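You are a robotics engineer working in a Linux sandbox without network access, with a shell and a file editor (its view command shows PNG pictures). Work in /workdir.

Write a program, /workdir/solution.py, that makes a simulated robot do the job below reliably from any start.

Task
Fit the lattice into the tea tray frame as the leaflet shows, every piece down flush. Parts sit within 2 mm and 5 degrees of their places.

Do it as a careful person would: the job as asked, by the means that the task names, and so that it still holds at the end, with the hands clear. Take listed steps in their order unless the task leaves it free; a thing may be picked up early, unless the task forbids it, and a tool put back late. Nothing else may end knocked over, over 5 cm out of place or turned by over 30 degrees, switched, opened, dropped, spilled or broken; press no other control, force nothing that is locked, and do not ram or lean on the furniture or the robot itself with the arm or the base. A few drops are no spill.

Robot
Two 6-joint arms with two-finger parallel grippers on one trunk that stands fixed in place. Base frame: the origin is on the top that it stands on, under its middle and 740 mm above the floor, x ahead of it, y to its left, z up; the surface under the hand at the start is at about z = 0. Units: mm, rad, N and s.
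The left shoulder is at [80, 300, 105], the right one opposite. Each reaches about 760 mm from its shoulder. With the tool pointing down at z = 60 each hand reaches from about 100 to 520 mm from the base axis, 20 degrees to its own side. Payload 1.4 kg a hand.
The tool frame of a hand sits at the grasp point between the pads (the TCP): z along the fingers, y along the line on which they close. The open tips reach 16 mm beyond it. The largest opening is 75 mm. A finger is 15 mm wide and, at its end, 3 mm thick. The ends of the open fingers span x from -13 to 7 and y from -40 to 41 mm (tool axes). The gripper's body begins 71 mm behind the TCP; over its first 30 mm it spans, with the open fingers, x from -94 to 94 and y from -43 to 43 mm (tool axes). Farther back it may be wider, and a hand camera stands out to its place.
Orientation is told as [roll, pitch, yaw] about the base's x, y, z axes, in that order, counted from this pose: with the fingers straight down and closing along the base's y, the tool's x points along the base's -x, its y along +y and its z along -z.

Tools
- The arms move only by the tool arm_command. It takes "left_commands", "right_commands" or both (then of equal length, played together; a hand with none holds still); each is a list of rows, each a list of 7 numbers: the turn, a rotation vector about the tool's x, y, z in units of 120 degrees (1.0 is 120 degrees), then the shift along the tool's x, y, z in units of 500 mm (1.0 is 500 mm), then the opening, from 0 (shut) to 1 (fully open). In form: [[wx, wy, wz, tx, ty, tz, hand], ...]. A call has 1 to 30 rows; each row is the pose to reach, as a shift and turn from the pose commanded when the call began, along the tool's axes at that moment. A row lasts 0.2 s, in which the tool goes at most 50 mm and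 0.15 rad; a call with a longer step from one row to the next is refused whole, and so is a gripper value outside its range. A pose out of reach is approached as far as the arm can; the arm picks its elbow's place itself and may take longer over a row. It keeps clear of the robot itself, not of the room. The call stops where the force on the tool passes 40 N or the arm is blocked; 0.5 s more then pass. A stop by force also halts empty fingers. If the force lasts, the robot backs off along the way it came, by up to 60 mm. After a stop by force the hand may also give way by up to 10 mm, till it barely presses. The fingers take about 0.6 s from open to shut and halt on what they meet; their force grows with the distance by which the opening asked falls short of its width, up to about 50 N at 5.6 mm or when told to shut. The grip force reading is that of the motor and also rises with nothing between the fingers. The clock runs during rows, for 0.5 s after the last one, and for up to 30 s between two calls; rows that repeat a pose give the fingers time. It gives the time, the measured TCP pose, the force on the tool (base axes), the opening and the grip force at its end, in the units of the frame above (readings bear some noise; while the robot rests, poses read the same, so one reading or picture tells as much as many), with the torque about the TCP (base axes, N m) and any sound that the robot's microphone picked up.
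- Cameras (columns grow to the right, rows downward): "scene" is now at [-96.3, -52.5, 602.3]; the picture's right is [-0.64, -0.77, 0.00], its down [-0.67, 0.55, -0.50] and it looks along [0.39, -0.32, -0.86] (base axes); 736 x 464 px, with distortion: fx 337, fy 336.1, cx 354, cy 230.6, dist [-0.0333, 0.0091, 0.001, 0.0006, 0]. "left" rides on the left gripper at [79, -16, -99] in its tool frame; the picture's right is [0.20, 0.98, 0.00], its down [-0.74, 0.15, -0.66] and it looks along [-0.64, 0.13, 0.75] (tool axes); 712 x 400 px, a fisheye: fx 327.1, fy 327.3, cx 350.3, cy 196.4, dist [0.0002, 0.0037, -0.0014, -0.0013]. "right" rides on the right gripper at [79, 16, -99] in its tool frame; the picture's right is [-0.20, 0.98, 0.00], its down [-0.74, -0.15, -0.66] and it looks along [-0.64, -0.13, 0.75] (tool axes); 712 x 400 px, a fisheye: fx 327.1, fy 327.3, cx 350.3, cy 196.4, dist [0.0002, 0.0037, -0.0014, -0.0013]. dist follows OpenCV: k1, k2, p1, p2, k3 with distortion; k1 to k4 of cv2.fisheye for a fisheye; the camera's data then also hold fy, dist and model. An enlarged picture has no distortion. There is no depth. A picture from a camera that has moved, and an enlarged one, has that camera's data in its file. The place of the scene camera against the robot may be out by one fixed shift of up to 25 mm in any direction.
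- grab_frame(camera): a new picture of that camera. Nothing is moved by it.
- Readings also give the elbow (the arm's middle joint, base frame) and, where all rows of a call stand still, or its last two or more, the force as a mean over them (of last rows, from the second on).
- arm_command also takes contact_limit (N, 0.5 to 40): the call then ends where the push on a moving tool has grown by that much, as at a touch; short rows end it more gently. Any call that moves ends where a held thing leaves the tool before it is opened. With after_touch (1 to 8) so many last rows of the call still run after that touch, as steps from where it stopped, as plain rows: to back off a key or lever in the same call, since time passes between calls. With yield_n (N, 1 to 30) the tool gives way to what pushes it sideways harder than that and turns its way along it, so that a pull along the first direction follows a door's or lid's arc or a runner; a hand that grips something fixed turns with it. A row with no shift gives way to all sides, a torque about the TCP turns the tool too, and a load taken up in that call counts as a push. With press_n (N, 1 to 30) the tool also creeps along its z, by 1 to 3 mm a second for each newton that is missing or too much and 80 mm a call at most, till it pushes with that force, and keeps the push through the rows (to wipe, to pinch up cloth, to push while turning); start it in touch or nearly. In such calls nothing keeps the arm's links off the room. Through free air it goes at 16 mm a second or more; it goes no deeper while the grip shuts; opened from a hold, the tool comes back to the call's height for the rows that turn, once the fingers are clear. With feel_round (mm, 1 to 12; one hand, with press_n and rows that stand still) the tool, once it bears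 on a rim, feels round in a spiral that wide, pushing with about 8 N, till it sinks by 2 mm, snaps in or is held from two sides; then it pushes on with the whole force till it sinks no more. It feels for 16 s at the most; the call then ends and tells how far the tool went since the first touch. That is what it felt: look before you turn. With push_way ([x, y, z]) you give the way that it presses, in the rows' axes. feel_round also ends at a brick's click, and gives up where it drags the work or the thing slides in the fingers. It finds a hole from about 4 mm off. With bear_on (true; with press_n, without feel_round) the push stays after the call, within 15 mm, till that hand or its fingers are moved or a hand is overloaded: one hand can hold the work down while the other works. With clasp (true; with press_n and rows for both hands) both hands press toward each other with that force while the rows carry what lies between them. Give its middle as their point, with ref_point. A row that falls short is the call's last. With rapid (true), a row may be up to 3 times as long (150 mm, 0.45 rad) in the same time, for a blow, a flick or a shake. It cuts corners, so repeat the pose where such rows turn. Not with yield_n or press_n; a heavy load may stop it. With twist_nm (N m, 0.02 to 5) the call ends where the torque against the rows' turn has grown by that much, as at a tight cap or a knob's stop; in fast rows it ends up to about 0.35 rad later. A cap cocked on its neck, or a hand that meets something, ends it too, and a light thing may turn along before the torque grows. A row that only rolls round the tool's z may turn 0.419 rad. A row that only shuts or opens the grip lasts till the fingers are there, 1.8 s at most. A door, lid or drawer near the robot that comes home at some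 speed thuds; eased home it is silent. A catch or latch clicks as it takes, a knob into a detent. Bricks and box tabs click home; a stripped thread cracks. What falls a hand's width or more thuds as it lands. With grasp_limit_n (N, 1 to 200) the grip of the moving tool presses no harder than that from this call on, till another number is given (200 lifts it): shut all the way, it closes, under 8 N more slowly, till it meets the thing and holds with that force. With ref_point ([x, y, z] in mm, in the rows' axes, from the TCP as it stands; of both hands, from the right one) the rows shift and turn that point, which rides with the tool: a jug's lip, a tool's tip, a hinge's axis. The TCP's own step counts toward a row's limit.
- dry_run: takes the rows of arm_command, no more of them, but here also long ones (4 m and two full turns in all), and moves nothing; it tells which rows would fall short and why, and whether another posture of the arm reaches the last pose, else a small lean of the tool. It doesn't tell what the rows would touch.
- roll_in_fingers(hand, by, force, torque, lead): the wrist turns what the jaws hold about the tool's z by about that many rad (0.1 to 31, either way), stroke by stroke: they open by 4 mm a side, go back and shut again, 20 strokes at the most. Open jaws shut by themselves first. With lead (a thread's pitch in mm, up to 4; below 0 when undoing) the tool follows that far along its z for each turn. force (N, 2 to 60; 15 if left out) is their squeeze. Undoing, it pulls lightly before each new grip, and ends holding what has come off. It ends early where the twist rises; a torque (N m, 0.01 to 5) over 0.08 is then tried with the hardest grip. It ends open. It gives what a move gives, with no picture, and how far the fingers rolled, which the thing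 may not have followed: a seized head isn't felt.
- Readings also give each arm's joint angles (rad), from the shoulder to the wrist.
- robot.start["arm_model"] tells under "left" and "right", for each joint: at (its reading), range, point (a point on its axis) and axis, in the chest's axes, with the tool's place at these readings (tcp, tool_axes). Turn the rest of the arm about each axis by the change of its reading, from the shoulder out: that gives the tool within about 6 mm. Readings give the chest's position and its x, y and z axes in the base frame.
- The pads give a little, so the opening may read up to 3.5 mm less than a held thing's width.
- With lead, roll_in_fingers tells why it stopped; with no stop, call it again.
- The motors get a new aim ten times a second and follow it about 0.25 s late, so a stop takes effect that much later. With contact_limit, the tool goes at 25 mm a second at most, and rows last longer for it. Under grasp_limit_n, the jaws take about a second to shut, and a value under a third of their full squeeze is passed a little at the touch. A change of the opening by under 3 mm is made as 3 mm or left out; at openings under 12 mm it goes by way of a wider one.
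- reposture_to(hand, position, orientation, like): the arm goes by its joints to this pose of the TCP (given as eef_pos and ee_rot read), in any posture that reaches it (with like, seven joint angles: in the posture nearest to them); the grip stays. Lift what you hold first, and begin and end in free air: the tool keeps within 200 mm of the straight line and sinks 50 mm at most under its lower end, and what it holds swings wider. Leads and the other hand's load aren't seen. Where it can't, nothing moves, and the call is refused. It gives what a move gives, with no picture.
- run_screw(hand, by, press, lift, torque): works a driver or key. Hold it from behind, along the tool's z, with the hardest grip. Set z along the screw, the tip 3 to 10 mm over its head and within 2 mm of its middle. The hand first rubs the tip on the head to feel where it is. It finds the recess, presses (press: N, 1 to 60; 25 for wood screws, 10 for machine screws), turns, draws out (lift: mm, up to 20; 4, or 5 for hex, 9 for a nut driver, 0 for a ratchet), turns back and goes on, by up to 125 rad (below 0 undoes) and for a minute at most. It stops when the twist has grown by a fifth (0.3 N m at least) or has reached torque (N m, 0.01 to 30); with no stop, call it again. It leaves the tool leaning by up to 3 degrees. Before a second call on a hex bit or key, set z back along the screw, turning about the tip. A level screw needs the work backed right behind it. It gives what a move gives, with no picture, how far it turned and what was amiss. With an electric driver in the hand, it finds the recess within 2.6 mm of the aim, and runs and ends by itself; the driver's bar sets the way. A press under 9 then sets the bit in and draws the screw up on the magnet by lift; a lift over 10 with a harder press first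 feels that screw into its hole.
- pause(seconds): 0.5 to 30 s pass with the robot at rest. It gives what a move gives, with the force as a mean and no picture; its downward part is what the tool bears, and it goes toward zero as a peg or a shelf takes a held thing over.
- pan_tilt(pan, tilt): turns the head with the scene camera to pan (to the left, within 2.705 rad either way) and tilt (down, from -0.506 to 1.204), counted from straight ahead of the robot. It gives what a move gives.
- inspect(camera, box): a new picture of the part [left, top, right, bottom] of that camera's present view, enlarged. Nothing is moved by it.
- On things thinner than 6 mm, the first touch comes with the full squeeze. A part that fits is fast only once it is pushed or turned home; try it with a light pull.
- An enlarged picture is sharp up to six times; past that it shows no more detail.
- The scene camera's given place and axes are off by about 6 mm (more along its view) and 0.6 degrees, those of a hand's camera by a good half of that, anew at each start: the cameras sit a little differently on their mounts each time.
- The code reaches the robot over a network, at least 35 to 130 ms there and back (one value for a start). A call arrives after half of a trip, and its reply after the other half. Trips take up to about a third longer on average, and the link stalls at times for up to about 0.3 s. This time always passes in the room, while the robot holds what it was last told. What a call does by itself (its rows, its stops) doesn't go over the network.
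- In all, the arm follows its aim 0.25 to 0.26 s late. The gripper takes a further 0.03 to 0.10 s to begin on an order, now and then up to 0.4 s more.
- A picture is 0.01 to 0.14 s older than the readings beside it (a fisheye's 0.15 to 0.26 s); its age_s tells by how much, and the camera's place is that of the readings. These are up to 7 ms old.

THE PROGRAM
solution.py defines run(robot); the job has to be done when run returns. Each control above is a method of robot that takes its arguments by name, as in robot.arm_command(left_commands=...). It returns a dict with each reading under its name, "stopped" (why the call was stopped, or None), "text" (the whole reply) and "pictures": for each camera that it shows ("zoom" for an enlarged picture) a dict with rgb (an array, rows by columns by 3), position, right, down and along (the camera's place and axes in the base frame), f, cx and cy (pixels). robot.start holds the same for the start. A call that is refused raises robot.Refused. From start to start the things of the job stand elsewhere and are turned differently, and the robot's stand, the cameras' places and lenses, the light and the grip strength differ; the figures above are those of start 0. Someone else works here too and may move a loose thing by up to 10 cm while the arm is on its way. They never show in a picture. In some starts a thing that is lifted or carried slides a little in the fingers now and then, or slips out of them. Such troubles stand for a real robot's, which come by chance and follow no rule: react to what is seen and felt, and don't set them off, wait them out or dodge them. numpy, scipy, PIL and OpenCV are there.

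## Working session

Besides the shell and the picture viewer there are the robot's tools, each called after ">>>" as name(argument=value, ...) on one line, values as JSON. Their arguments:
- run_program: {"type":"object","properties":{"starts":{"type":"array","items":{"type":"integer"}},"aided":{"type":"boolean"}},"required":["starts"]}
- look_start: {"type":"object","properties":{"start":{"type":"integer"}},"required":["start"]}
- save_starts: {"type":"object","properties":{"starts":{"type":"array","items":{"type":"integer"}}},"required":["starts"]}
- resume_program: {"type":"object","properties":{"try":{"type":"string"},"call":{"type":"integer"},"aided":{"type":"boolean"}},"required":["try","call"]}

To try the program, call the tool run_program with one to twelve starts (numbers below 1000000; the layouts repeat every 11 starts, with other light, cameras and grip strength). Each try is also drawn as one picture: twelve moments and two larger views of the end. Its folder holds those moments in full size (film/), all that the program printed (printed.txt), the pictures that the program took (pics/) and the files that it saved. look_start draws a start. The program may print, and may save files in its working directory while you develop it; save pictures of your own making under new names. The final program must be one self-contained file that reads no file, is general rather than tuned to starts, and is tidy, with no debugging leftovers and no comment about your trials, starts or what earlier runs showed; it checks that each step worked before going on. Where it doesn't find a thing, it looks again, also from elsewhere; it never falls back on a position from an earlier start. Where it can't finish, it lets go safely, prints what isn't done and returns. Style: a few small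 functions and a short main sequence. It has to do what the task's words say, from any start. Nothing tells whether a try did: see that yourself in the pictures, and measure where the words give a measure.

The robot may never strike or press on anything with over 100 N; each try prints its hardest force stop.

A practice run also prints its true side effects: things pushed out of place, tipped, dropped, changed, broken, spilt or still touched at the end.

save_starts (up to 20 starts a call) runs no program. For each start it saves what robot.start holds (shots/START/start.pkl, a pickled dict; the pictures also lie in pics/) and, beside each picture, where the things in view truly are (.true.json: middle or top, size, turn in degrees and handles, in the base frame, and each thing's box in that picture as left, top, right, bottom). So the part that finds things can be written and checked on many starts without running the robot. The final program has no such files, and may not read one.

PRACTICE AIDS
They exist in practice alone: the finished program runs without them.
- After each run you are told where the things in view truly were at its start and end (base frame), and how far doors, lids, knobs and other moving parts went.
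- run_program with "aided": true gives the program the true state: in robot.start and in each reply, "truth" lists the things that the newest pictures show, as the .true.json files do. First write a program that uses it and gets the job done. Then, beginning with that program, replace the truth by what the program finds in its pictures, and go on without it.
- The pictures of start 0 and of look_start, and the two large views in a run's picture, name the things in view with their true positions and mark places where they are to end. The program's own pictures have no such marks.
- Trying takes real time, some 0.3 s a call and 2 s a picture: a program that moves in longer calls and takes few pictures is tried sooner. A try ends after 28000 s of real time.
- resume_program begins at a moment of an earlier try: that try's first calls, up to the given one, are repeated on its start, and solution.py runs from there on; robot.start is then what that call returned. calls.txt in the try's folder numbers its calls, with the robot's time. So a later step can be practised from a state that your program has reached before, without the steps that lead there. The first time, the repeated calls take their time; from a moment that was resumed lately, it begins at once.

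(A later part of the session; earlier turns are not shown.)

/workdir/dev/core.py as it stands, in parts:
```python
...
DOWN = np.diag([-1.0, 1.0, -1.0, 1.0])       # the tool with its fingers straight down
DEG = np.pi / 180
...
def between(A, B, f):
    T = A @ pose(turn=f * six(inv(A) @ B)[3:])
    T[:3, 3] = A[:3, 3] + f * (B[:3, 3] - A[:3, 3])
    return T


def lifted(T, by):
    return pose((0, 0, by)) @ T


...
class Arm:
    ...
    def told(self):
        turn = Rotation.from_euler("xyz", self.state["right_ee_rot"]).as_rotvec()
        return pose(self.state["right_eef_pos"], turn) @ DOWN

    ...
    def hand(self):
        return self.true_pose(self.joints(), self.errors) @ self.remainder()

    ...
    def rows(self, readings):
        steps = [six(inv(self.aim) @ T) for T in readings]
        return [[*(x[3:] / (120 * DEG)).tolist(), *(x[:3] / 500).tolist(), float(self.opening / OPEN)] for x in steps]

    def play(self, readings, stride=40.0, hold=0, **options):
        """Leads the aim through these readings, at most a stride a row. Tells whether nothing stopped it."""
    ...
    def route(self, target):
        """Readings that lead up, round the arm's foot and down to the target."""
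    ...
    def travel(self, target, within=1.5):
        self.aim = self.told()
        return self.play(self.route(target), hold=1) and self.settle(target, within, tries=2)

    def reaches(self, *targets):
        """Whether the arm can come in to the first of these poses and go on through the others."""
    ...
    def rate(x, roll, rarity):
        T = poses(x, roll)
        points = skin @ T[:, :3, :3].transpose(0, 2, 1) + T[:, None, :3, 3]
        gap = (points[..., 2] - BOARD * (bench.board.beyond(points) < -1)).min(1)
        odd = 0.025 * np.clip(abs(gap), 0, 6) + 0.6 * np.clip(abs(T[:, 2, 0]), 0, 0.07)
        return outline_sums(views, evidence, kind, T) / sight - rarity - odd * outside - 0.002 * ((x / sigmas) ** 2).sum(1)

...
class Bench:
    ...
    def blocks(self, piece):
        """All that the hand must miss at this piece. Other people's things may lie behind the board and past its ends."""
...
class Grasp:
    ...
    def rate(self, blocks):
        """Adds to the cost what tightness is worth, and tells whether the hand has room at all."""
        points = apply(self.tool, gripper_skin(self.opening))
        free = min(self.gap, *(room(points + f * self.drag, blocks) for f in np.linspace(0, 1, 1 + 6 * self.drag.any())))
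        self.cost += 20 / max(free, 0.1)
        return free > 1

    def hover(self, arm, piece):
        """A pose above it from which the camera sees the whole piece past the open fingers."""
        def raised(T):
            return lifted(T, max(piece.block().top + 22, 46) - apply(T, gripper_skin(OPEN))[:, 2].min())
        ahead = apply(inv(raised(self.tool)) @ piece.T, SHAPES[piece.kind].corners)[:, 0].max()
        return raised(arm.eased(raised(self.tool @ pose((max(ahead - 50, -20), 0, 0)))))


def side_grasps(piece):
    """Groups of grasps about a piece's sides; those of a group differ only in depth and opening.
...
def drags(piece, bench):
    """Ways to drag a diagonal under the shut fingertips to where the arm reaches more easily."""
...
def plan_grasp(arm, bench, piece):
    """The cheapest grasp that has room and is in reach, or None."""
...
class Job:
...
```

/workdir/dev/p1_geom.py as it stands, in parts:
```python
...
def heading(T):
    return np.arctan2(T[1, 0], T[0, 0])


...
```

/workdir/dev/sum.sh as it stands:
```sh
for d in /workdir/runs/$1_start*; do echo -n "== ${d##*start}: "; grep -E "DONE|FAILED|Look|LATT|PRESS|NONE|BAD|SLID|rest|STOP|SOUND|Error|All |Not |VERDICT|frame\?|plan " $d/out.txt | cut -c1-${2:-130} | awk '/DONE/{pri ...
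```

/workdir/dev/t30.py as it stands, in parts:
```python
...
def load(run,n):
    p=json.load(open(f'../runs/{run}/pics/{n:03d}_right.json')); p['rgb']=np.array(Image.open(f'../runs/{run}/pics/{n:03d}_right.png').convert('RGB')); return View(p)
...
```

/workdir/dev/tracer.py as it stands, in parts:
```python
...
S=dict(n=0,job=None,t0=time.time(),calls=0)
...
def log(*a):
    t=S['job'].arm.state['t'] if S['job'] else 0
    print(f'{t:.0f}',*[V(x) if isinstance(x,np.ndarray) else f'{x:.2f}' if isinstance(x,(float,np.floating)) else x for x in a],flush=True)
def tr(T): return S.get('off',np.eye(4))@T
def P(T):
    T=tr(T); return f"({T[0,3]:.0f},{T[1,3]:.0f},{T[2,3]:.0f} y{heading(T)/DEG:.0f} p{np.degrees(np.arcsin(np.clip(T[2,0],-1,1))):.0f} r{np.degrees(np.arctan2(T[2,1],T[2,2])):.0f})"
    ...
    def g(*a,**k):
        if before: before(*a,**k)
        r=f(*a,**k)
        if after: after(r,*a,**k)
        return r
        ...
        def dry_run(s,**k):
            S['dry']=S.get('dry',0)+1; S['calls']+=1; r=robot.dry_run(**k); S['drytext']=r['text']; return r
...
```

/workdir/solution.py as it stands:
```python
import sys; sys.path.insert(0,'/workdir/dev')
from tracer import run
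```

>>> run_program(starts=[43,35,33,40], aided=true)

```text
start 43: the program ran to its end; ended at 1079 s after 1273 calls; force stops 0; side effects: none; picture: runs/024_start43/film.png
truly, at the start (base frame, mm): tea tray frame middle [320.0, -300.0, 21.0], turned -90.0 degrees; maple lattice strip middle [280.0, 40.0, 18.0], turned 0.0 degrees; maple lattice strip middle [280.0, -5.0, 18.0], turned 0.0 degrees; maple lattice strip middle [280.0, -50.0, 18.0], turned 0.0 degrees; padauk lattice strip middle [280.0, -550.0, 18.0], turned 0.0 degrees; padauk lattice strip middle [280.0, -595.0, 18.0], turned 0.0 degrees; padauk lattice strip middle [280.0, -640.0, 18.0], turned 0.0 degrees; walnut diagonal middle [168.0, -108.0, 18.0], turned -81.0 degrees; walnut diagonal middle [152.0, -300.0, 5.0], turned -96.0 degrees; walnut diagonal middle [233.0, -477.0, 18.0], turned 92.0 degrees; walnut diagonal middle [80.0, -468.0, 9.0], turned -166.0 degrees; walnut diagonal middle [295.0, -95.0, 18.0], turned 0.0 degrees; walnut diagonal middle [295.0, -140.0, 18.0], turned 0.0 degrees; walnut diagonal middle [285.0, -716.0, 5.0], turned -5.0 degrees; walnut diagonal middle [295.0, -460.0, 18.0], turned 0.0 degrees; mdf backing board middle [430.0, 250.0, 9.0], turned -90.0 degrees
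truly, at the end (base frame, mm): tea tray frame middle [320.0, -300.0, 21.0], turned -90.0 degrees; maple lattice strip middle [269.0, -300.0, 23.0], turned -90.0 degrees; maple lattice strip middle [320.0, -300.0, 23.0], turned -90.0 degrees; maple lattice strip middle [371.0, -300.0, 23.0], turned -90.0 degrees; padauk lattice strip middle [320.0, -351.0, 23.0], turned 0.0 degrees; padauk lattice strip middle [320.0, -300.0, 23.0], turned 0.0 degrees; padauk lattice strip middle [320.0, -249.0, 23.0], turned 0.0 degrees; walnut diagonal middle [243.0, -275.0, 23.0], turned -135.0 degrees; walnut diagonal middle [152.0, -300.0, 5.0], turned -96.0 degrees; walnut diagonal middle [396.0, -275.0, 23.0], turned 135.0 degrees; walnut diagonal middle [243.0, -326.0, 23.0], turned 135.0 degrees; walnut diagonal middle [345.0, -376.0, 23.0], turned 45.0 degrees; walnut diagonal middle [346.0, -223.0, 23.0], turned -45.0 degrees; walnut diagonal middle [294.0, -224.0, 23.0], turned -135.0 degrees; walnut diagonal middle [396.0, -325.0, 23.0], turned 45.0 degrees; mdf backing board middle [430.0, 250.0, 9.0], turned -90.0 degrees

start 35: the program ran to its end; ended at 912 s after 776 calls; force stops 0; side effects: none; picture: runs/024_start35/film.png
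truly, at the start (base frame, mm): tea tray frame middle [320.0, -300.0, 21.0], turned -90.0 degrees; maple lattice strip middle [361.0, 42.0, 18.0], turned -176.0 degrees; maple lattice strip middle [280.0, -5.0, 18.0], turned 0.0 degrees; maple lattice strip middle [323.0, -48.0, 18.0], turned -4.0 degrees; padauk lattice strip middle [344.0, -570.0, 18.0], turned 1.0 degrees; padauk lattice strip middle [280.0, -595.0, 18.0], turned 0.0 degrees; padauk lattice strip middle [304.0, -692.0, 18.0], turned -162.0 degrees; walnut diagonal middle [155.0, -110.0, 16.0], turned 3.0 degrees; walnut diagonal middle [148.0, -209.0, 10.0], turned -50.0 degrees; walnut diagonal middle [182.0, -469.0, 18.0], turned -53.0 degrees; walnut diagonal middle [70.0, -472.0, 9.0], turned -135.0 degrees; walnut diagonal middle [295.0, -95.0, 18.0], turned 0.0 degrees; walnut diagonal middle [295.0, -140.0, 18.0], turned 0.0 degrees; walnut diagonal middle [295.0, -505.0, 18.0], turned 0.0 degrees; walnut diagonal middle [295.0, -460.0, 18.0], turned 0.0 degrees; mdf backing board middle [430.0, 250.0, 9.0], turned -90.0 degrees
truly, at the end (base frame, mm): tea tray frame middle [320.0, -300.0, 21.0], turned -90.0 degrees; maple lattice strip middle [269.0, -300.0, 23.0], turned 90.0 degrees; maple lattice strip middle [320.0, -300.0, 23.0], turned -90.0 degrees; maple lattice strip middle [371.0, -300.0, 23.0], turned -90.0 degrees; padauk lattice strip middle [320.0, -249.0, 23.0], turned 0.0 degrees; padauk lattice strip middle [320.0, -300.0, 23.0], turned 0.0 degrees; padauk lattice strip middle [320.0, -351.0, 23.0], turned -180.0 degrees; walnut diagonal middle [243.0, -275.0, 23.0], turned 45.0 degrees; walnut diagonal middle [295.0, -376.0, 23.0], turned -45.0 degrees; walnut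 diagonal middle [295.0, -223.0, 23.0], turned 45.0 degrees; walnut diagonal middle [244.0, -325.0, 23.0], turned -45.0 degrees; walnut diagonal middle [345.0, -376.0, 23.0], turned 45.0 degrees; walnut diagonal middle [346.0, -223.0, 23.0], turned -45.0 degrees; walnut diagonal middle [396.0, -325.0, 23.0], turned 45.0 degrees; walnut diagonal middle [397.0, -274.0, 23.0], turned -45.0 degrees; mdf backing board middle [430.0, 250.0, 9.0], turned -90.0 degrees

start 33: the program ran to its end; ended at 984 s after 740 calls; force stops 0; side effects: none; picture: runs/024_start33/film.png
truly, at the start (base frame, mm): tea tray frame middle [320.0, -300.0, 21.0], turned -90.0 degrees; maple lattice strip middle [353.0, 44.0, 18.0], turned -180.0 degrees; maple lattice strip middle [280.0, -5.0, 18.0], turned 0.0 degrees; maple lattice strip middle [280.0, -50.0, 18.0], turned 0.0 degrees; padauk lattice strip middle [280.0, -550.0, 18.0], turned 0.0 degrees; padauk lattice strip middle [280.0, -595.0, 18.0], turned 0.0 degrees; padauk lattice strip middle [382.0, -628.0, 18.0], turned 176.0 degrees; walnut diagonal middle [84.0, -121.0, 9.0], turned -121.0 degrees; walnut diagonal middle [142.0, -377.0, 9.0], turned 45.0 degrees; walnut diagonal middle [144.0, -503.0, 14.0], turned -172.0 degrees; walnut diagonal middle [205.0, -460.0, 18.0], turned 0.0 degrees; walnut diagonal middle [295.0, -95.0, 18.0], turned 0.0 degrees; walnut diagonal middle [295.0, -140.0, 18.0], turned 0.0 degrees; walnut diagonal middle [295.0, -505.0, 18.0], turned 0.0 degrees; walnut diagonal middle [333.0, -672.0, 18.0], turned -151.0 degrees; mdf backing board middle [430.0, 250.0, 9.0], turned -90.0 degrees
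truly, at the end (base frame, mm): tea tray frame middle [320.0, -300.0, 21.0], turned -90.0 degrees; maple lattice strip middle [371.0, -300.0, 23.0], turned -90.0 degrees; maple lattice strip middle [320.0, -300.0, 23.0], turned 90.0 degrees; maple lattice strip middle [269.0, -300.0, 23.0], turned -90.0 degrees; padauk lattice strip middle [320.0, -300.0, 23.0], turned 0.0 degrees; padauk lattice strip middle [320.0, -249.0, 23.0], turned 0.0 degrees; padauk lattice strip middle [320.0, -351.0, 23.0], turned -180.0 degrees; walnut diagonal middle [243.0, -325.0, 23.0], turned 135.0 degrees; walnut diagonal middle [294.0, -376.0, 23.0], turned -45.0 degrees; walnut diagonal middle [294.0, -224.0, 23.0], turned -135.0 degrees; walnut diagonal middle [397.0, -275.0, 23.0], turned -45.0 degrees; walnut diagonal middle [243.0, -274.0, 23.0], turned 45.0 degrees; walnut diagonal middle [346.0, -224.0, 23.0], turned -45.0 degrees; walnut diagonal middle [346.0, -377.0, 23.0], turned 45.0 degrees; walnut diagonal middle [396.0, -325.0, 23.0], turned -134.0 degrees; mdf backing board middle [430.0, 250.0, 9.0], turned -90.0 degrees

start 40: the program ran to its end; ended at 960 s after 671 calls; force stops 0; side effects: none; picture: runs/024_start40/film.png
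truly, at the start (base frame, mm): tea tray frame middle [320.0, -300.0, 21.0], turned -90.0 degrees; maple lattice strip middle [280.0, 40.0, 18.0], turned 0.0 degrees; maple lattice strip middle [280.0, -5.0, 18.0], turned 0.0 degrees; maple lattice strip middle [280.0, -50.0, 18.0], turned 0.0 degrees; padauk lattice strip middle [323.0, -532.0, 18.0], turned -177.0 degrees; padauk lattice strip middle [280.0, -595.0, 18.0], turned 0.0 degrees; padauk lattice strip middle [280.0, -640.0, 18.0], turned 0.0 degrees; walnut diagonal middle [205.0, -95.0, 18.0], turned 0.0 degrees; walnut diagonal middle [142.0, -149.0, 13.0], turned -141.0 degrees; walnut diagonal middle [76.0, -477.0, 9.0], turned 84.0 degrees; walnut diagonal middle [205.0, -460.0, 18.0], turned 0.0 degrees; walnut diagonal middle [295.0, -95.0, 18.0], turned 0.0 degrees; walnut diagonal middle [295.0, -140.0, 18.0], turned 0.0 degrees; walnut diagonal middle [295.0, -505.0, 18.0], turned 0.0 degrees; walnut diagonal middle [347.0, -713.0, 5.0], turned -8.0 degrees; mdf backing board middle [430.0, 250.0, 9.0], turned -90.0 degrees
truly, at the end (base frame, mm): tea tray frame middle [320.0, -300.0, 21.0], turned -90.0 degrees; maple lattice strip middle [269.0, -300.0, 23.0], turned -90.0 degrees; maple lattice strip middle [320.0, -300.0, 23.0], turned 90.0 degrees; maple lattice strip middle [371.0, -300.0, 23.0], turned 90.0 degrees; padauk lattice strip middle [320.0, -351.0, 23.0], turned -180.0 degrees; padauk lattice strip middle [320.0, -249.0, 23.0], turned 0.0 degrees; padauk lattice strip middle [320.0, -300.0, 23.0], turned 0.0 degrees; walnut diagonal middle [396.0, -275.0, 23.0], turned -45.0 degrees; walnut diagonal middle [295.0, -223.0, 23.0], turned 45.0 degrees; walnut diagonal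 middle [243.0, -325.0, 23.0], turned 135.0 degrees; walnut diagonal middle [346.0, -223.0, 23.0], turned -45.0 degrees; walnut diagonal middle [244.0, -274.0, 23.0], turned 45.0 degrees; walnut diagonal middle [346.0, -376.0, 23.0], turned 45.0 degrees; walnut diagonal middle [396.0, -325.0, 23.0], turned 46.0 degrees; walnut diagonal middle [294.0, -376.0, 23.0], turned 135.0 degrees; mdf backing board middle [430.0, 250.0, 9.0], turned -90.0 degrees
```

```bash
cd /workdir; sh dev/sum.sh 024 150 40
```

```text
== 33: m1 m2 m3 p4 p5 
   Looking again: a padauk piece has not gone into its place. p6 w7 w8 w9 w10 w11 w12 w13 
   771 plan sides (142,-380,18 y47 p0 r0) open 26 cost 25 dry 32 
   771 STOP stopped in row 11 (right hand): the arm was blocked (arm near the robot's body); the commanded pose is now the measured one at (199,-395,79 y 
   Looking again: the arm was stopped on its way. 
   805 plan sides (146,-378,19 y13 p-15 r0) open 50 cost 49 dry 44 
   Looking again: a walnut piece is not where it was. 
   859 plan sides (119,-471,18 y-129 p-0 r-0) open 36 cost 22 dry 3 
   868 plan sides (119,-471,18 y-129 p0 r0) open 36 cost 22 dry 3 
   878 rest (335,-488,26 y-35 p0 r0) piece (335,-488,14 y-35 p0 r-90) 
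   909 rest (328,-498,31 y55 p45 r0) piece (335,-488,18 y145 p0 r6) w14 
   All pieces are fitted and flush. 
   983 VERDICT ok 
== 35: m1 m2 m3 p4 p5 p6 w7 w8 w9 w10 w11 w12 w13 
   754 plan sides (148,-208,24 y-49 p11 r0) open 26 cost 30 dry 23 
   760 STOP None at (150,-213,70 y-45 p8 r-1) [0.6 -0.6 0.0 2.4 1.3 1.7 1.4] rows 13  z of: [0.175, 0.0]|chest position: [0.0, -0.0, 105.0]|chest axes: [ 
   Looking again: the arm was stopped on its way. 
   798 plan sides (142,-198,20 y-17 p-7 r-6) open 50 cost 60 dry 78 
   828 plan sides (142,-199,20 y-16 p-7 r-6) open 46 cost 62 dry 81 
   854 rest (308,-95,30 y39 p-15 r0) piece (315,-90,18 y39 p0 r0) w14 
   All pieces are fitted and flush. 
   911 VERDICT ok 
== 40: m1 m2 
   Looking again: a maple piece has not gone into its place. m3 p4 p5 p6 w7 w8 w9 w10 w11 w12 
   730 plan sides (138,-141,18 y39 p-0 r0) open 30 cost 23 dry 30 
   737 plan sides (137,-142,18 y40 p-0 r0) open 30 cost 23 dry 1 
   746 rest (335,-109,26 y35 p0 r0) piece (335,-109,14 y35 p0 r-90) 
   774 rest (329,-99,31 y-55 p45 r0) piece (335,-109,18 y35 p0 r-174) w13 
   837 plan ends (346,-709,18 y-93 p15 r-0) open 68 cost 32 dry 2 
   848 plan ends (347,-709,18 y-94 p15 r0) open 68 cost 33 dry 0 
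   858 rest (333,-106,28 y-55 p15 r0) piece (335,-109,14 y35 p0 r90) 
   896 rest (328,-99,31 y-55 p45 r0) piece (335,-109,18 y35 p0 r-174) w14 
   All pieces are fitted and flush. 
   960 VERDICT ok 
== 43: m1 m2 m3 p4 
   Looking again: a padauk piece has not gone into its place. p5 p6 w7 
   473 held 33 0.80/124 [1.1 -0.2 -13.0 0.2 -0.4 0.1] true- [-0.5 0.7 0.8] t 2 SLID w8 w9 w10 w11 w12 
   700 plan drag (149,-300,26 y-31 p-13 r-8) open 0 cost 137 dry 50 
   708 plan NONE (152,-300,4 y85 p-0 r90) dry 83 
   708 plan ends (284,-711,18 y-92 p15 r-0) open 74 cost 31 dry 0 
   730 plan ends (285,-712,18 y-94 p15 r-0) open 74 cost 31 dry 0 
   739 rest (337,-485,27 y-125 p15 r0) piece (335,-489,14 y-35 p0 r90) 
   766 rest (328,-499,31 y55 p45 r0) piece (335,-489,18 y145 p0 r6) w13 
   825 plan drag (153,-307,25 y90 p-0 r15) open 0 cost 137 dry 23 
   825 STOP stopped in row 18 (right hand): the arm was blocked (arm near the robot's body); the commanded pose is now the measured one at (201,-280,80 y 
   Looking again: the arm was stopped on its way. 
   863 plan NONE (152,-300,4 y87 p0 r90) dry 83 
   Looking again: no walnut piece can be grasped. 
   914 plan NONE (152,-300,4 y87 p-0 r90) dry 83 
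   Looking again: no walnut piece can be grasped. 
   964 plan NONE (152,-301,4 y87 p-0 r90) dry 83 
   Looking again: no walnut piece can be grasped. 
   1013 plan NONE (152,-301,4 y86 p-0 r90) dry 83 
   Looking again: no walnut piece can be grasped. 
   1061 plan NONE (152,-300,4 y86 p-0 r90) dry 83 
   Looking again: no walnut piece can be grasped. 
   Error too many surveys 
   1061 VERDICT missing 1 w(294,-376,23 y-45 p0 r0) 
```

```bash
cd /workdir && grep -h STOP runs/024_start*/out.txt | cut -c1-420; sed -n '/^7[0-9][0-9] DONE walnut 13/,$p' runs/024_start33/out.txt | cut -c1-200; cat dev/t32.py dev/exp3.py; grep -n "" runs/024_start43/calls.txt | sed -n '1,5p'; ls runs/024_start43 | grep -v jpg
```

```text
771 STOP stopped in row 11 (right hand): the arm was blocked (arm near the robot's body); the commanded pose is now the measured one at (199,-395,79 y46 p-0 r-1) [-0.4 -0.4 0.0 2.3 1.2 1.6 -1.2] rows 12 
760 STOP None at (150,-213,70 y-45 p8 r-1) [0.6 -0.6 0.0 2.4 1.3 1.7 1.4] rows 13  z of: [0.175, 0.0]|chest position: [0.0, -0.0, 105.0]|chest axes: [[1.0, 0.0, 0.0], [0.0, 1.0, 0.0], [0.0, 0.0, 1.0]]|head pan, tilt: [-0.621, 0.892]
825 STOP stopped in row 18 (right hand): the arm was blocked (arm near the robot's body); the commanded pose is now the measured one at (201,-280,80 y92 p0 r15) [0.4 -0.2 0.0 2.2 1.4 1.5 -1.3] rows 18 
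771 DONE walnut 13 call 548 real 677
771 plan sides (142,-380,18 y47 p0 r0) open 26 cost 25 dry 32
771 STOP stopped in row 11 (right hand): the arm was blocked (arm near the robot's body); the commanded pose is now the measured one at (199,-395,79 y46 p-0 r-1) [-0.4 -0.4 0.0 2.3 1.2 1.6 -1.2] rows 
Looking again: the arm was stopped on its way.
805 survey 1 frame (320,-299,32 y0 p0 r0)
805 plan sides (146,-378,19 y13 p-15 r0) open 50 cost 49 dry 44
828 see 56 w (142,-379,5 y47 p0 r90) -> (141,-366,9 y32 p0 r-0) 0.01 12 TRUE(118,-472,5 y50 t90)
Looking again: a walnut piece is not where it was.
859 survey 1 w(119,-471,4 y51 p0 r90) frame (321,-300,32 y-0 p0 r0)
859 plan sides (119,-471,18 y-129 p-0 r-0) open 36 cost 22 dry 3
868 see 57 w (119,-471,4 y51 p0 r90) -> (119,-471,4 y51 p-0 r90) 0.95 13 TRUE(118,-472,5 y50 t90)
868 plan sides (119,-471,18 y-129 p0 r0) open 36 cost 22 dry 3
876 got w 16.90 [0.2 -12.9 -0.2]
878 rest (335,-488,26 y-35 p0 r0) piece (335,-488,14 y-35 p0 r-90)
899 see 58 w (336,-488,13 y-36 p1 r-90) -> (337,-489,13 y-35 p-0 r90) 0.95 1 TRUE(337,-489,14 y145 t90)
908 got w 56.90 [-0.5 -17.1 39.8]
909 rest (328,-498,31 y55 p45 r0) piece (335,-488,18 y145 p0 r6)
932 see 59 w (335,-487,20 y145 p0 r6) -> (334,-490,18 y143 p1 r0) 0.86 1 TRUE(333,-490,18 y-36 t0)
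940 got w 8.10 [0.8 -13.6 -0.5]
943 held 60 0.77/132 [-0.1 0.1 -13.7 -0.0 -0.5 -0.0] true- [-0.5 -0.9 0.6] t 1 
967 lined [-1.4 -0.9] [-1.6 -0.8] [0.0 -0.3]
976 sunk [-0.2 0.5 13.8 0.1 -0.1 0.1]
981 seat [-0.5 -0.5] 61 [0.0 0.0] 62 [-1.0 -1.0] TRUE(294,-376,23 y-45 t0)
981 DONE walnut 14 call 738 real 828
All pieces are fitted and flush.
983 VERDICT ok
from rec import *
from tracer import P,S,V
out,start=pickle.load(open('../runs/021_start24/scan.pkl','rb'))
X=np.array([a for a,(r,w) in out if 'body' in w and r<255]); y=np.array([r for a,(r,w) in out if 'body' in w and r<255]); print(len(y))
from scipy.interpolate import RBFInterpolator
sc=np.array([60,.5,.4,.3]); f=RBFInterpolator(X/sc,y,smoothing=.05)
def rmin(arm,T):
    o=T[:2,3]-arm.base; b=np.arctan2(o[1],o[0]); R=(pose(turn=(0,0,-b))@T@DOWN)[:3,:3]; yaw,roll,pitch=Rotation.from_matrix(R).as_euler('ZXY')
    return np.linalg.norm(o),float(f(np.array([[T[2,3],yaw,pitch,roll]])/sc)[0]),np.degrees([yaw,pitch,roll]).round()
if __name__=='__main__':
    class R: pass
    R.start=start; arm=Arm(R); b,off,arm.errors,T=pickle.load(open('bench10.pkl','rb')); S['off']=inv(off); print(off[:3,3])
    p=min(b.loose,key=lambda p:np.linalg.norm(p.T[:2,3]-(152,-300))); b.loose=[p]; n=0
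    for (g,) in drags(p,b):
        if not g.rate(b.blocks(p)): continue
        path=[g.hover(arm,p),arm.eased(lifted(g.tool,30)),g.tool,pose(g.drag)@g.tool]
        if min(arm.solve(T)[1] for T in path)<.03: continue
        m=[rmin(arm,arm.reading_for(T)) for T in [arm.way_out(path[0])[0]]+path]; s=np.array([a-b_ for a,b_,_ in m])
        if s.min()>-5: print(V(g.drag),m[3][2],V(s))
from tracer import *
import tracer
def main(robot):
    job=core.Job(robot); arm=job.arm; pg=core.plan_grasp
    arm.travel(tool_at((300,-250,85),0.8),5)
    for L in range(11):
        b,off,errors,T=pickle.load(open(f'/workdir/dev/bench{L}.pkl','rb')); arm.errors=errors; S['off']=inv(off); log('L',L)
        for kind in LENGTH:
            while True:
                todo=[p for p in b.loose if p.kind==kind]
                if not todo: break
                todo.sort(key=lambda piece:(not piece.upright(), b.board.beyond(piece.T[:3, 3]) > -20))
                for p in todo:
                    S['dry']=0; t=time.time(); g=tracer.PG(arm,b,p)
                    if g is None or g.cost>9: log(p.kind[0],P(p.T),'NONE' if g is None else f'{g.way} {P(g.tool@DOWN)} o{g.opening:.0f} c{g.cost:.0f} {V(g.drag) if g.drag.any() else ""}','dry',S['dry'],f'{time.time()-t:.0f}s')
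                    if g: break
                b.loose.remove(p)
    S['off']=None
tracer.PG=core.plan_grasp
def run(robot): tracer.run(robot,main)
1:1 1.2 s arm_command
2:2 2.0 s arm_command
3:3 5.5 s arm_command
4:4 5.6 s grab_frame
5:5 7.2 s arm_command
calls.txt
film
film.png
out.txt
pics
printed.txt
rec.pkl
solution.py
state1.pkl
state10.pkl
state11.pkl
state12.pkl
state13.pkl
state2.pkl
state3.pkl
state4.pkl
state5.pkl
state6.pkl
state7.pkl
state8.pkl
state9.pkl
```

```bash
cd /workdir/dev && cat > exp4.py <<'E'
from tracer import *
import tracer
def main(robot):
    job=core.Job(robot); arm=job.arm
    j,S['off']=pickle.load(open('/workdir/runs/024_start33/state13.pkl','rb')); arm.errors=j.arm.errors; b=j.bench; here=j.arm.hand()
    arm.travel(lifted(here,20),5)
    p=b.loose[0]; g=core.plan_grasp(arm,b,p); h=g.hover(arm,p); log('hover',P(h@DOWN))
    for stride in (40,25,12):
        arm.travel(lifted(here,20),5); arm.aim=arm.told(); route=arm.route(h)
        log('route',*[P(T@DOWN) for T in route[-3:]])
        arm.play(route[:-2],hold=1); log('at',P(arm.told()@DOWN))
        arm.aim=arm.told(); log('dry',robot.dry_run(right_commands=arm.rows([between(route[-2],route[-1],f) for f in np.linspace(0,1,12)]))['text'][:300])
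        ok=arm.play(route[-2:],stride=stride,hold=1); log(stride,ok,P(arm.told()@DOWN),arm.state['text'][:200].replace('\n','|'))
    for stride in (40,):
        arm.travel(lifted(here,20),5); arm.aim=arm.told(); route=arm.route(h)
        ok=arm.play(route,stride=stride,hold=1); log('whole',ok,P(arm.told()@DOWN),arm.state['text'][:200].replace('\n','|'))
    S['off']=None
def run(robot): tracer.run(robot,main)
E
echo "import sys; sys.path.insert(0,'/workdir/dev')
from exp4 import run" > ../solution.py
```

```text
(no output)
```

>>> run_program(starts=[33], aided=true)

```text
start 33: the program ran to its end; ended at 37 s after 59 calls; force stops 0; side effects: none; picture: runs/025_start33/film.png
truly, at the start (base frame, mm): tea tray frame middle [320.0, -300.0, 21.0], turned -90.0 degrees; maple lattice strip middle [353.0, 44.0, 18.0], turned -180.0 degrees; maple lattice strip middle [280.0, -5.0, 18.0], turned 0.0 degrees; maple lattice strip middle [280.0, -50.0, 18.0], turned 0.0 degrees; padauk lattice strip middle [280.0, -550.0, 18.0], turned 0.0 degrees; padauk lattice strip middle [280.0, -595.0, 18.0], turned 0.0 degrees; padauk lattice strip middle [382.0, -628.0, 18.0], turned 176.0 degrees; walnut diagonal middle [84.0, -121.0, 9.0], turned -121.0 degrees; walnut diagonal middle [142.0, -377.0, 9.0], turned 45.0 degrees; walnut diagonal middle [144.0, -503.0, 14.0], turned -172.0 degrees; walnut diagonal middle [205.0, -460.0, 18.0], turned 0.0 degrees; walnut diagonal middle [295.0, -95.0, 18.0], turned 0.0 degrees; walnut diagonal middle [295.0, -140.0, 18.0], turned 0.0 degrees; walnut diagonal middle [295.0, -505.0, 18.0], turned 0.0 degrees; walnut diagonal middle [333.0, -672.0, 18.0], turned -151.0 degrees; mdf backing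 board middle [430.0, 250.0, 9.0], turned -90.0 degrees
truly, at the end (base frame, mm): tea tray frame middle [320.0, -300.0, 21.0], turned -90.0 degrees; maple lattice strip middle [353.0, 44.0, 18.0], turned -180.0 degrees; maple lattice strip middle [280.0, -5.0, 18.0], turned 0.0 degrees; maple lattice strip middle [280.0, -50.0, 18.0], turned 0.0 degrees; padauk lattice strip middle [280.0, -550.0, 18.0], turned 0.0 degrees; padauk lattice strip middle [280.0, -595.0, 18.0], turned 0.0 degrees; padauk lattice strip middle [382.0, -628.0, 18.0], turned 176.0 degrees; walnut diagonal middle [84.0, -121.0, 9.0], turned -121.0 degrees; walnut diagonal middle [142.0, -377.0, 9.0], turned 45.0 degrees; walnut diagonal middle [144.0, -503.0, 14.0], turned -172.0 degrees; walnut diagonal middle [205.0, -460.0, 18.0], turned 0.0 degrees; walnut diagonal middle [295.0, -95.0, 18.0], turned 0.0 degrees; walnut diagonal middle [295.0, -140.0, 18.0], turned 0.0 degrees; walnut diagonal middle [295.0, -505.0, 18.0], turned 0.0 degrees; walnut diagonal middle [333.0, -672.0, 18.0], turned -151.0 degrees; mdf backing board middle [430.0, 250.0, 9.0], turned -90.0 degrees
```

```bash
cd /workdir && cut -c1-330 runs/025_start33/out.txt
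```

```text
3 plan sides (146,-379,19 y13 p-15 r0) open 50 cost 49 dry 44
3 hover (164,-374,63 y13 p-15 r0)
12 route (242,-434,85 y11 p-15 r-1) (170,-376,71 y11 p-15 r-1) (170,-376,64 y11 p-15 r-1)
14 at (243,-433,86 y11 p-15 r-1)
14 dry every row is in reach
15 40 True (171,-377,66 y11 p-14 r-1) t: 15.4|left_eef_pos: [396.9, 296.7, 113.8]|left_ee_rot: [-0.003, 0.023, -0.002]|left_force: [0.3, 0.4, -0.8]|left_torque: [0.0, 0.0, 0.03]|left_grip_width: 74.9|left_finger_force: 0.0|left_joint angl
18 route (242,-434,86 y11 p-15 r-1) (170,-376,71 y11 p-15 r-1) (170,-376,64 y11 p-15 r-1)
21 at (244,-432,84 y12 p-15 r-1)
21 dry every row is in reach
23 25 True (170,-377,64 y10 p-14 r-1) t: 22.9|left_eef_pos: [396.9, 296.8, 113.8]|left_ee_rot: [-0.003, 0.023, -0.002]|left_force: [0.5, 0.6, 0.5]|left_torque: [0.02, 0.03, 0.02]|left_grip_width: 74.9|left_finger_force: 0.1|left_joint ang
26 route (242,-434,85 y11 p-15 r-1) (170,-376,71 y11 p-15 r-1) (170,-376,64 y11 p-15 r-1)
28 at (245,-433,85 y11 p-14 r-1)
28 dry every row is in reach
31 12 True (169,-377,65 y11 p-15 r-2) t: 31.1|left_eef_pos: [396.9, 296.8, 113.8]|left_ee_rot: [-0.003, 0.023, -0.002]|left_force: [0.6, -0.1, 0.8]|left_torque: [0.0, 0.01, 0.01]|left_grip_width: 74.9|left_finger_force: 0.1|left_joint ang
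37 whole True (171,-377,64 y12 p-15 r-1) t: 37.3|left_eef_pos: [396.9, 296.8, 113.8]|left_ee_rot: [-0.003, 0.023, -0.002]|left_force: [-0.5, -0.7, 0.6]|left_torque: [-0.01, 0.02, 0.02]|left_grip_width: 74.9|left_finger_force: 0.1|left_joint 
```

```bash
cd /workdir/dev && cat > exp4.py <<'E'
from tracer import *
import tracer,re
def short(t): return re.sub(r'(left|right)_\w+( angles)?: [^|]*\||chest[^|]*\||head pan.*','',t.replace('\n','|'))[:420]
def main(robot):
    job=core.Job(robot); arm=job.arm
    for run,n,want in (('024_start33',13,(47,0,0)),('024_start43',13,(90,0,15))):
        j,S['off']=pickle.load(open(f'/workdir/runs/{run}/state{n}.pkl','rb')); arm.errors=j.arm.errors; b=j.bench; here=j.arm.hand()
        arm.travel(lifted(here,20),5)
        p=b.loose[0]
        gs=[g for gr in [*side_grasps(p),*drags(p,b)] for g in gr if g.rate(b.blocks(p))]
        def key(g):
            T=tr(g.tool@DOWN); a=np.array([heading(T)/DEG,np.degrees(np.arcsin(T[2,0])),np.degrees(np.arctan2(T[2,1],T[2,2]))]); return abs(a-want).sum().round(-1),g.cost
        g=min(gs,key=key); h=g.hover(arm,p); log('tool',g.way,P(g.tool@DOWN),'hover',P(h@DOWN),arm.reaches(h),short(S['drytext']))
        for stride in (40,12):
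            arm.travel(lifted(here,20),5); arm.aim=arm.told(); route=arm.route(h)
            log('route',*[P(T@DOWN) for T in route[-3:]])
            arm.play(route[:-2],hold=1); log('at',P(arm.told()@DOWN))
            arm.aim=arm.told()
            log('dry',short(robot.dry_run(right_commands=arm.rows([between(route[-3],route[-2],f) for f in np.linspace(0,1.1,12)]))['text']))
            ok=arm.play(route[-2:],stride=stride,hold=1); log(stride,ok,P(arm.told()@DOWN),short(arm.state['text']))
    S['off']=None
def run(robot): tracer.run(robot,main)
E
```

```text
(no output)
```

>>> run_program(starts=[33])

```text
start 33: the program ran to its end; ended at 37 s after 20 calls; force stops 0; side effects: none; picture: runs/026_start33/film.png
truly, at the start (base frame, mm): tea tray frame middle [320.0, -300.0, 21.0], turned -90.0 degrees; maple lattice strip middle [353.0, 44.0, 18.0], turned -180.0 degrees; maple lattice strip middle [280.0, -5.0, 18.0], turned 0.0 degrees; maple lattice strip middle [280.0, -50.0, 18.0], turned 0.0 degrees; padauk lattice strip middle [280.0, -550.0, 18.0], turned 0.0 degrees; padauk lattice strip middle [280.0, -595.0, 18.0], turned 0.0 degrees; padauk lattice strip middle [382.0, -628.0, 18.0], turned 176.0 degrees; walnut diagonal middle [84.0, -121.0, 9.0], turned -121.0 degrees; walnut diagonal middle [142.0, -377.0, 9.0], turned 45.0 degrees; walnut diagonal middle [144.0, -503.0, 14.0], turned -172.0 degrees; walnut diagonal middle [205.0, -460.0, 18.0], turned 0.0 degrees; walnut diagonal middle [295.0, -95.0, 18.0], turned 0.0 degrees; walnut diagonal middle [295.0, -140.0, 18.0], turned 0.0 degrees; walnut diagonal middle [295.0, -505.0, 18.0], turned 0.0 degrees; walnut diagonal middle [333.0, -672.0, 18.0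], turned -151.0 degrees; mdf backing board middle [430.0, 250.0, 9.0], turned -90.0 degrees
truly, at the end (base frame, mm): tea tray frame middle [320.0, -300.0, 21.0], turned -90.0 degrees; maple lattice strip middle [353.0, 44.0, 18.0], turned -180.0 degrees; maple lattice strip middle [280.0, -5.0, 18.0], turned 0.0 degrees; maple lattice strip middle [280.0, -50.0, 18.0], turned 0.0 degrees; padauk lattice strip middle [280.0, -550.0, 18.0], turned 0.0 degrees; padauk lattice strip middle [280.0, -595.0, 18.0], turned 0.0 degrees; walnut diagonal middle [84.0, -121.0, 9.0], turned -121.0 degrees; walnut diagonal middle [142.0, -377.0, 9.0], turned 45.0 degrees; walnut diagonal middle [205.0, -460.0, 18.0], turned 0.0 degrees; walnut diagonal middle [295.0, -95.0, 18.0], turned 0.0 degrees; walnut diagonal middle [295.0, -140.0, 18.0], turned 0.0 degrees; walnut diagonal middle [295.0, -505.0, 18.0], turned 0.0 degrees; mdf backing board middle [430.0, 250.0, 9.0], turned -90.0 degrees; lattice tray job board middle [320.0, -300.0, 5.0], turned -90.0 degrees; lattice tray leaflet middle [591.0, -329.0, 133.0], turned -91.0 degrees
```

```bash
cd /workdir && cut -c1-520 runs/026_start33/out.txt
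```

```text
3 tool sides (142,-380,18 y47 p0 r0) hover (155,-365,62 y47 p0 r0) False right hand would fall short: row 7, 8 (row 7: the arm would meet the robot's body; short by 13.0 mm and 0.0 rad; no clear posture reaches the last pose from here; it does with the tool turned by [0.0, 0.524, 0.0] rad about the base axes)
6 route (244,-432,87 y45 p-0 r-1) (161,-367,72 y45 p0 r-1) (161,-367,64 y45 p0 r-1)
8 at (245,-432,89 y45 p-0 r-1)
8 dry right hand would fall short: row 11, 12 (row 11: the arm would meet the robot's body; short by 8.0 mm and 0.0 rad; no clear posture reaches the last pose from here; it does with the tool turned by [-0.017, 0.524, 0.0] rad about the base axes)
8 STOP None at (168,-373,74 y45 p0 r-1) [-0.3 -0.5 0.0 2.4 1.3 1.6 -1.1] rows 5  of: [0.698, -0.175]|chest position: [0.0, 0.1, 105.0]|chest axes: [[1.0, 0.0, 0.0], [0.0, 1.0, 0.0], [0.0, 0.0, 1.0]]|head pan, tilt: [-0.592, 0.895]
10 40 False (168,-373,74 y45 p0 r-1) t: 9.5|right hand out of reach, approached as far as the arm can: row 3 (row 3: the arm would meet the robot's body; short by 9.0 mm and 0.0 rad)|right joints allow a turn about the tool's z of: [0.698, -0.175]|
12 route (244,-432,87 y45 p-0 r-1) (161,-367,72 y45 p0 r-1) (161,-367,64 y45 p0 r-1)
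14 at (244,-433,88 y45 p-0 r-1)
14 dry right hand would fall short: row 11, 12 (row 11: the arm would meet the robot's body; short by 9.0 mm and 0.0 rad; no clear posture reaches the last pose from here; it does with the tool turned by [-0.017, 0.524, 0.0] rad about the base axes)
14 STOP None at (168,-374,73 y45 p0 r-1) [-0.3 -0.5 0.0 2.4 1.2 1.6 -1.1] rows 11  of: [0.698, -0.175]|chest position: [0.0, 0.1, 105.0]|chest axes: [[1.0, 0.0, 0.0], [0.0, 1.0, 0.0], [0.0, 0.0, 1.0]]|head pan, tilt: [-0.592, 0.895]
17 12 False (168,-374,73 y45 p0 r-1) t: 16.7|right hand out of reach, approached as far as the arm can: row 9 (row 9: the arm would meet the robot's body; short by 9.0 mm and 0.0 rad)|right joints allow a turn about the tool's z of: [0.698, -0.175]|
19 tool drag (153,-307,25 y90 p-0 r15) hover (153,-287,72 y90 p-0 r15) False right hand would fall short: row 7 (row 7: the arm would meet the robot's body; short by 20.0 mm and 0.0 rad; no clear posture reaches the last pose from here)
22 route (299,-270,89 y85 p-1 r12) (282,-268,86 y92 p0 r15) (158,-288,74 y92 p0 r15)
25 at (300,-271,88 y84 p-2 r13)
25 dry every row is in reach
25 STOP None at (173,-286,76 y93 p0 r15) [0.4 -0.3 0.0 2.3 1.4 1.5 -1.2] rows 7 s z of: [2.618, 0.0]|chest position: [0.0, 0.1, 105.0]|chest axes: [[1.0, 0.0, 0.0], [0.0, 1.0, 0.0], [0.0, 0.0, 1.0]]|head pan, tilt: [-0.592, 0.895]
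27 40 False (173,-286,76 y93 p0 r15) t: 27.2|right hand out of reach, approached as far as the arm can: row 6 (row 6: the arm would meet the robot's body; short by 15.0 mm and 0.0 rad)|right joints allow a turn about the tool's z of: [2.618, 0.0]|
31 route (298,-270,89 y85 p-1 r12) (282,-268,86 y92 p0 r15) (158,-288,74 y92 p0 r15)
34 at (301,-271,88 y84 p-2 r12)
34 dry every row is in reach
34 STOP None at (175,-286,76 y92 p0 r15) [0.4 -0.3 0.0 2.3 1.4 1.5 -1.2] rows 14  of: [2.967, -0.175]|chest position: [0.0, 0.1, 105.0]|chest axes: [[1.0, 0.0, 0.0], [0.0, 1.0, 0.0], [0.0, 0.0, 1.0]]|head pan, tilt: [-0.592, 0.895]
37 12 False (175,-286,76 y92 p0 r15) t: 36.9|right hand out of reach, approached as far as the arm can: row 12 (row 12: the arm would meet the robot's body; short by 4.0 mm and 0.0 rad)|right joints allow a turn about the tool's z of: [2.967, -0.175]|
```

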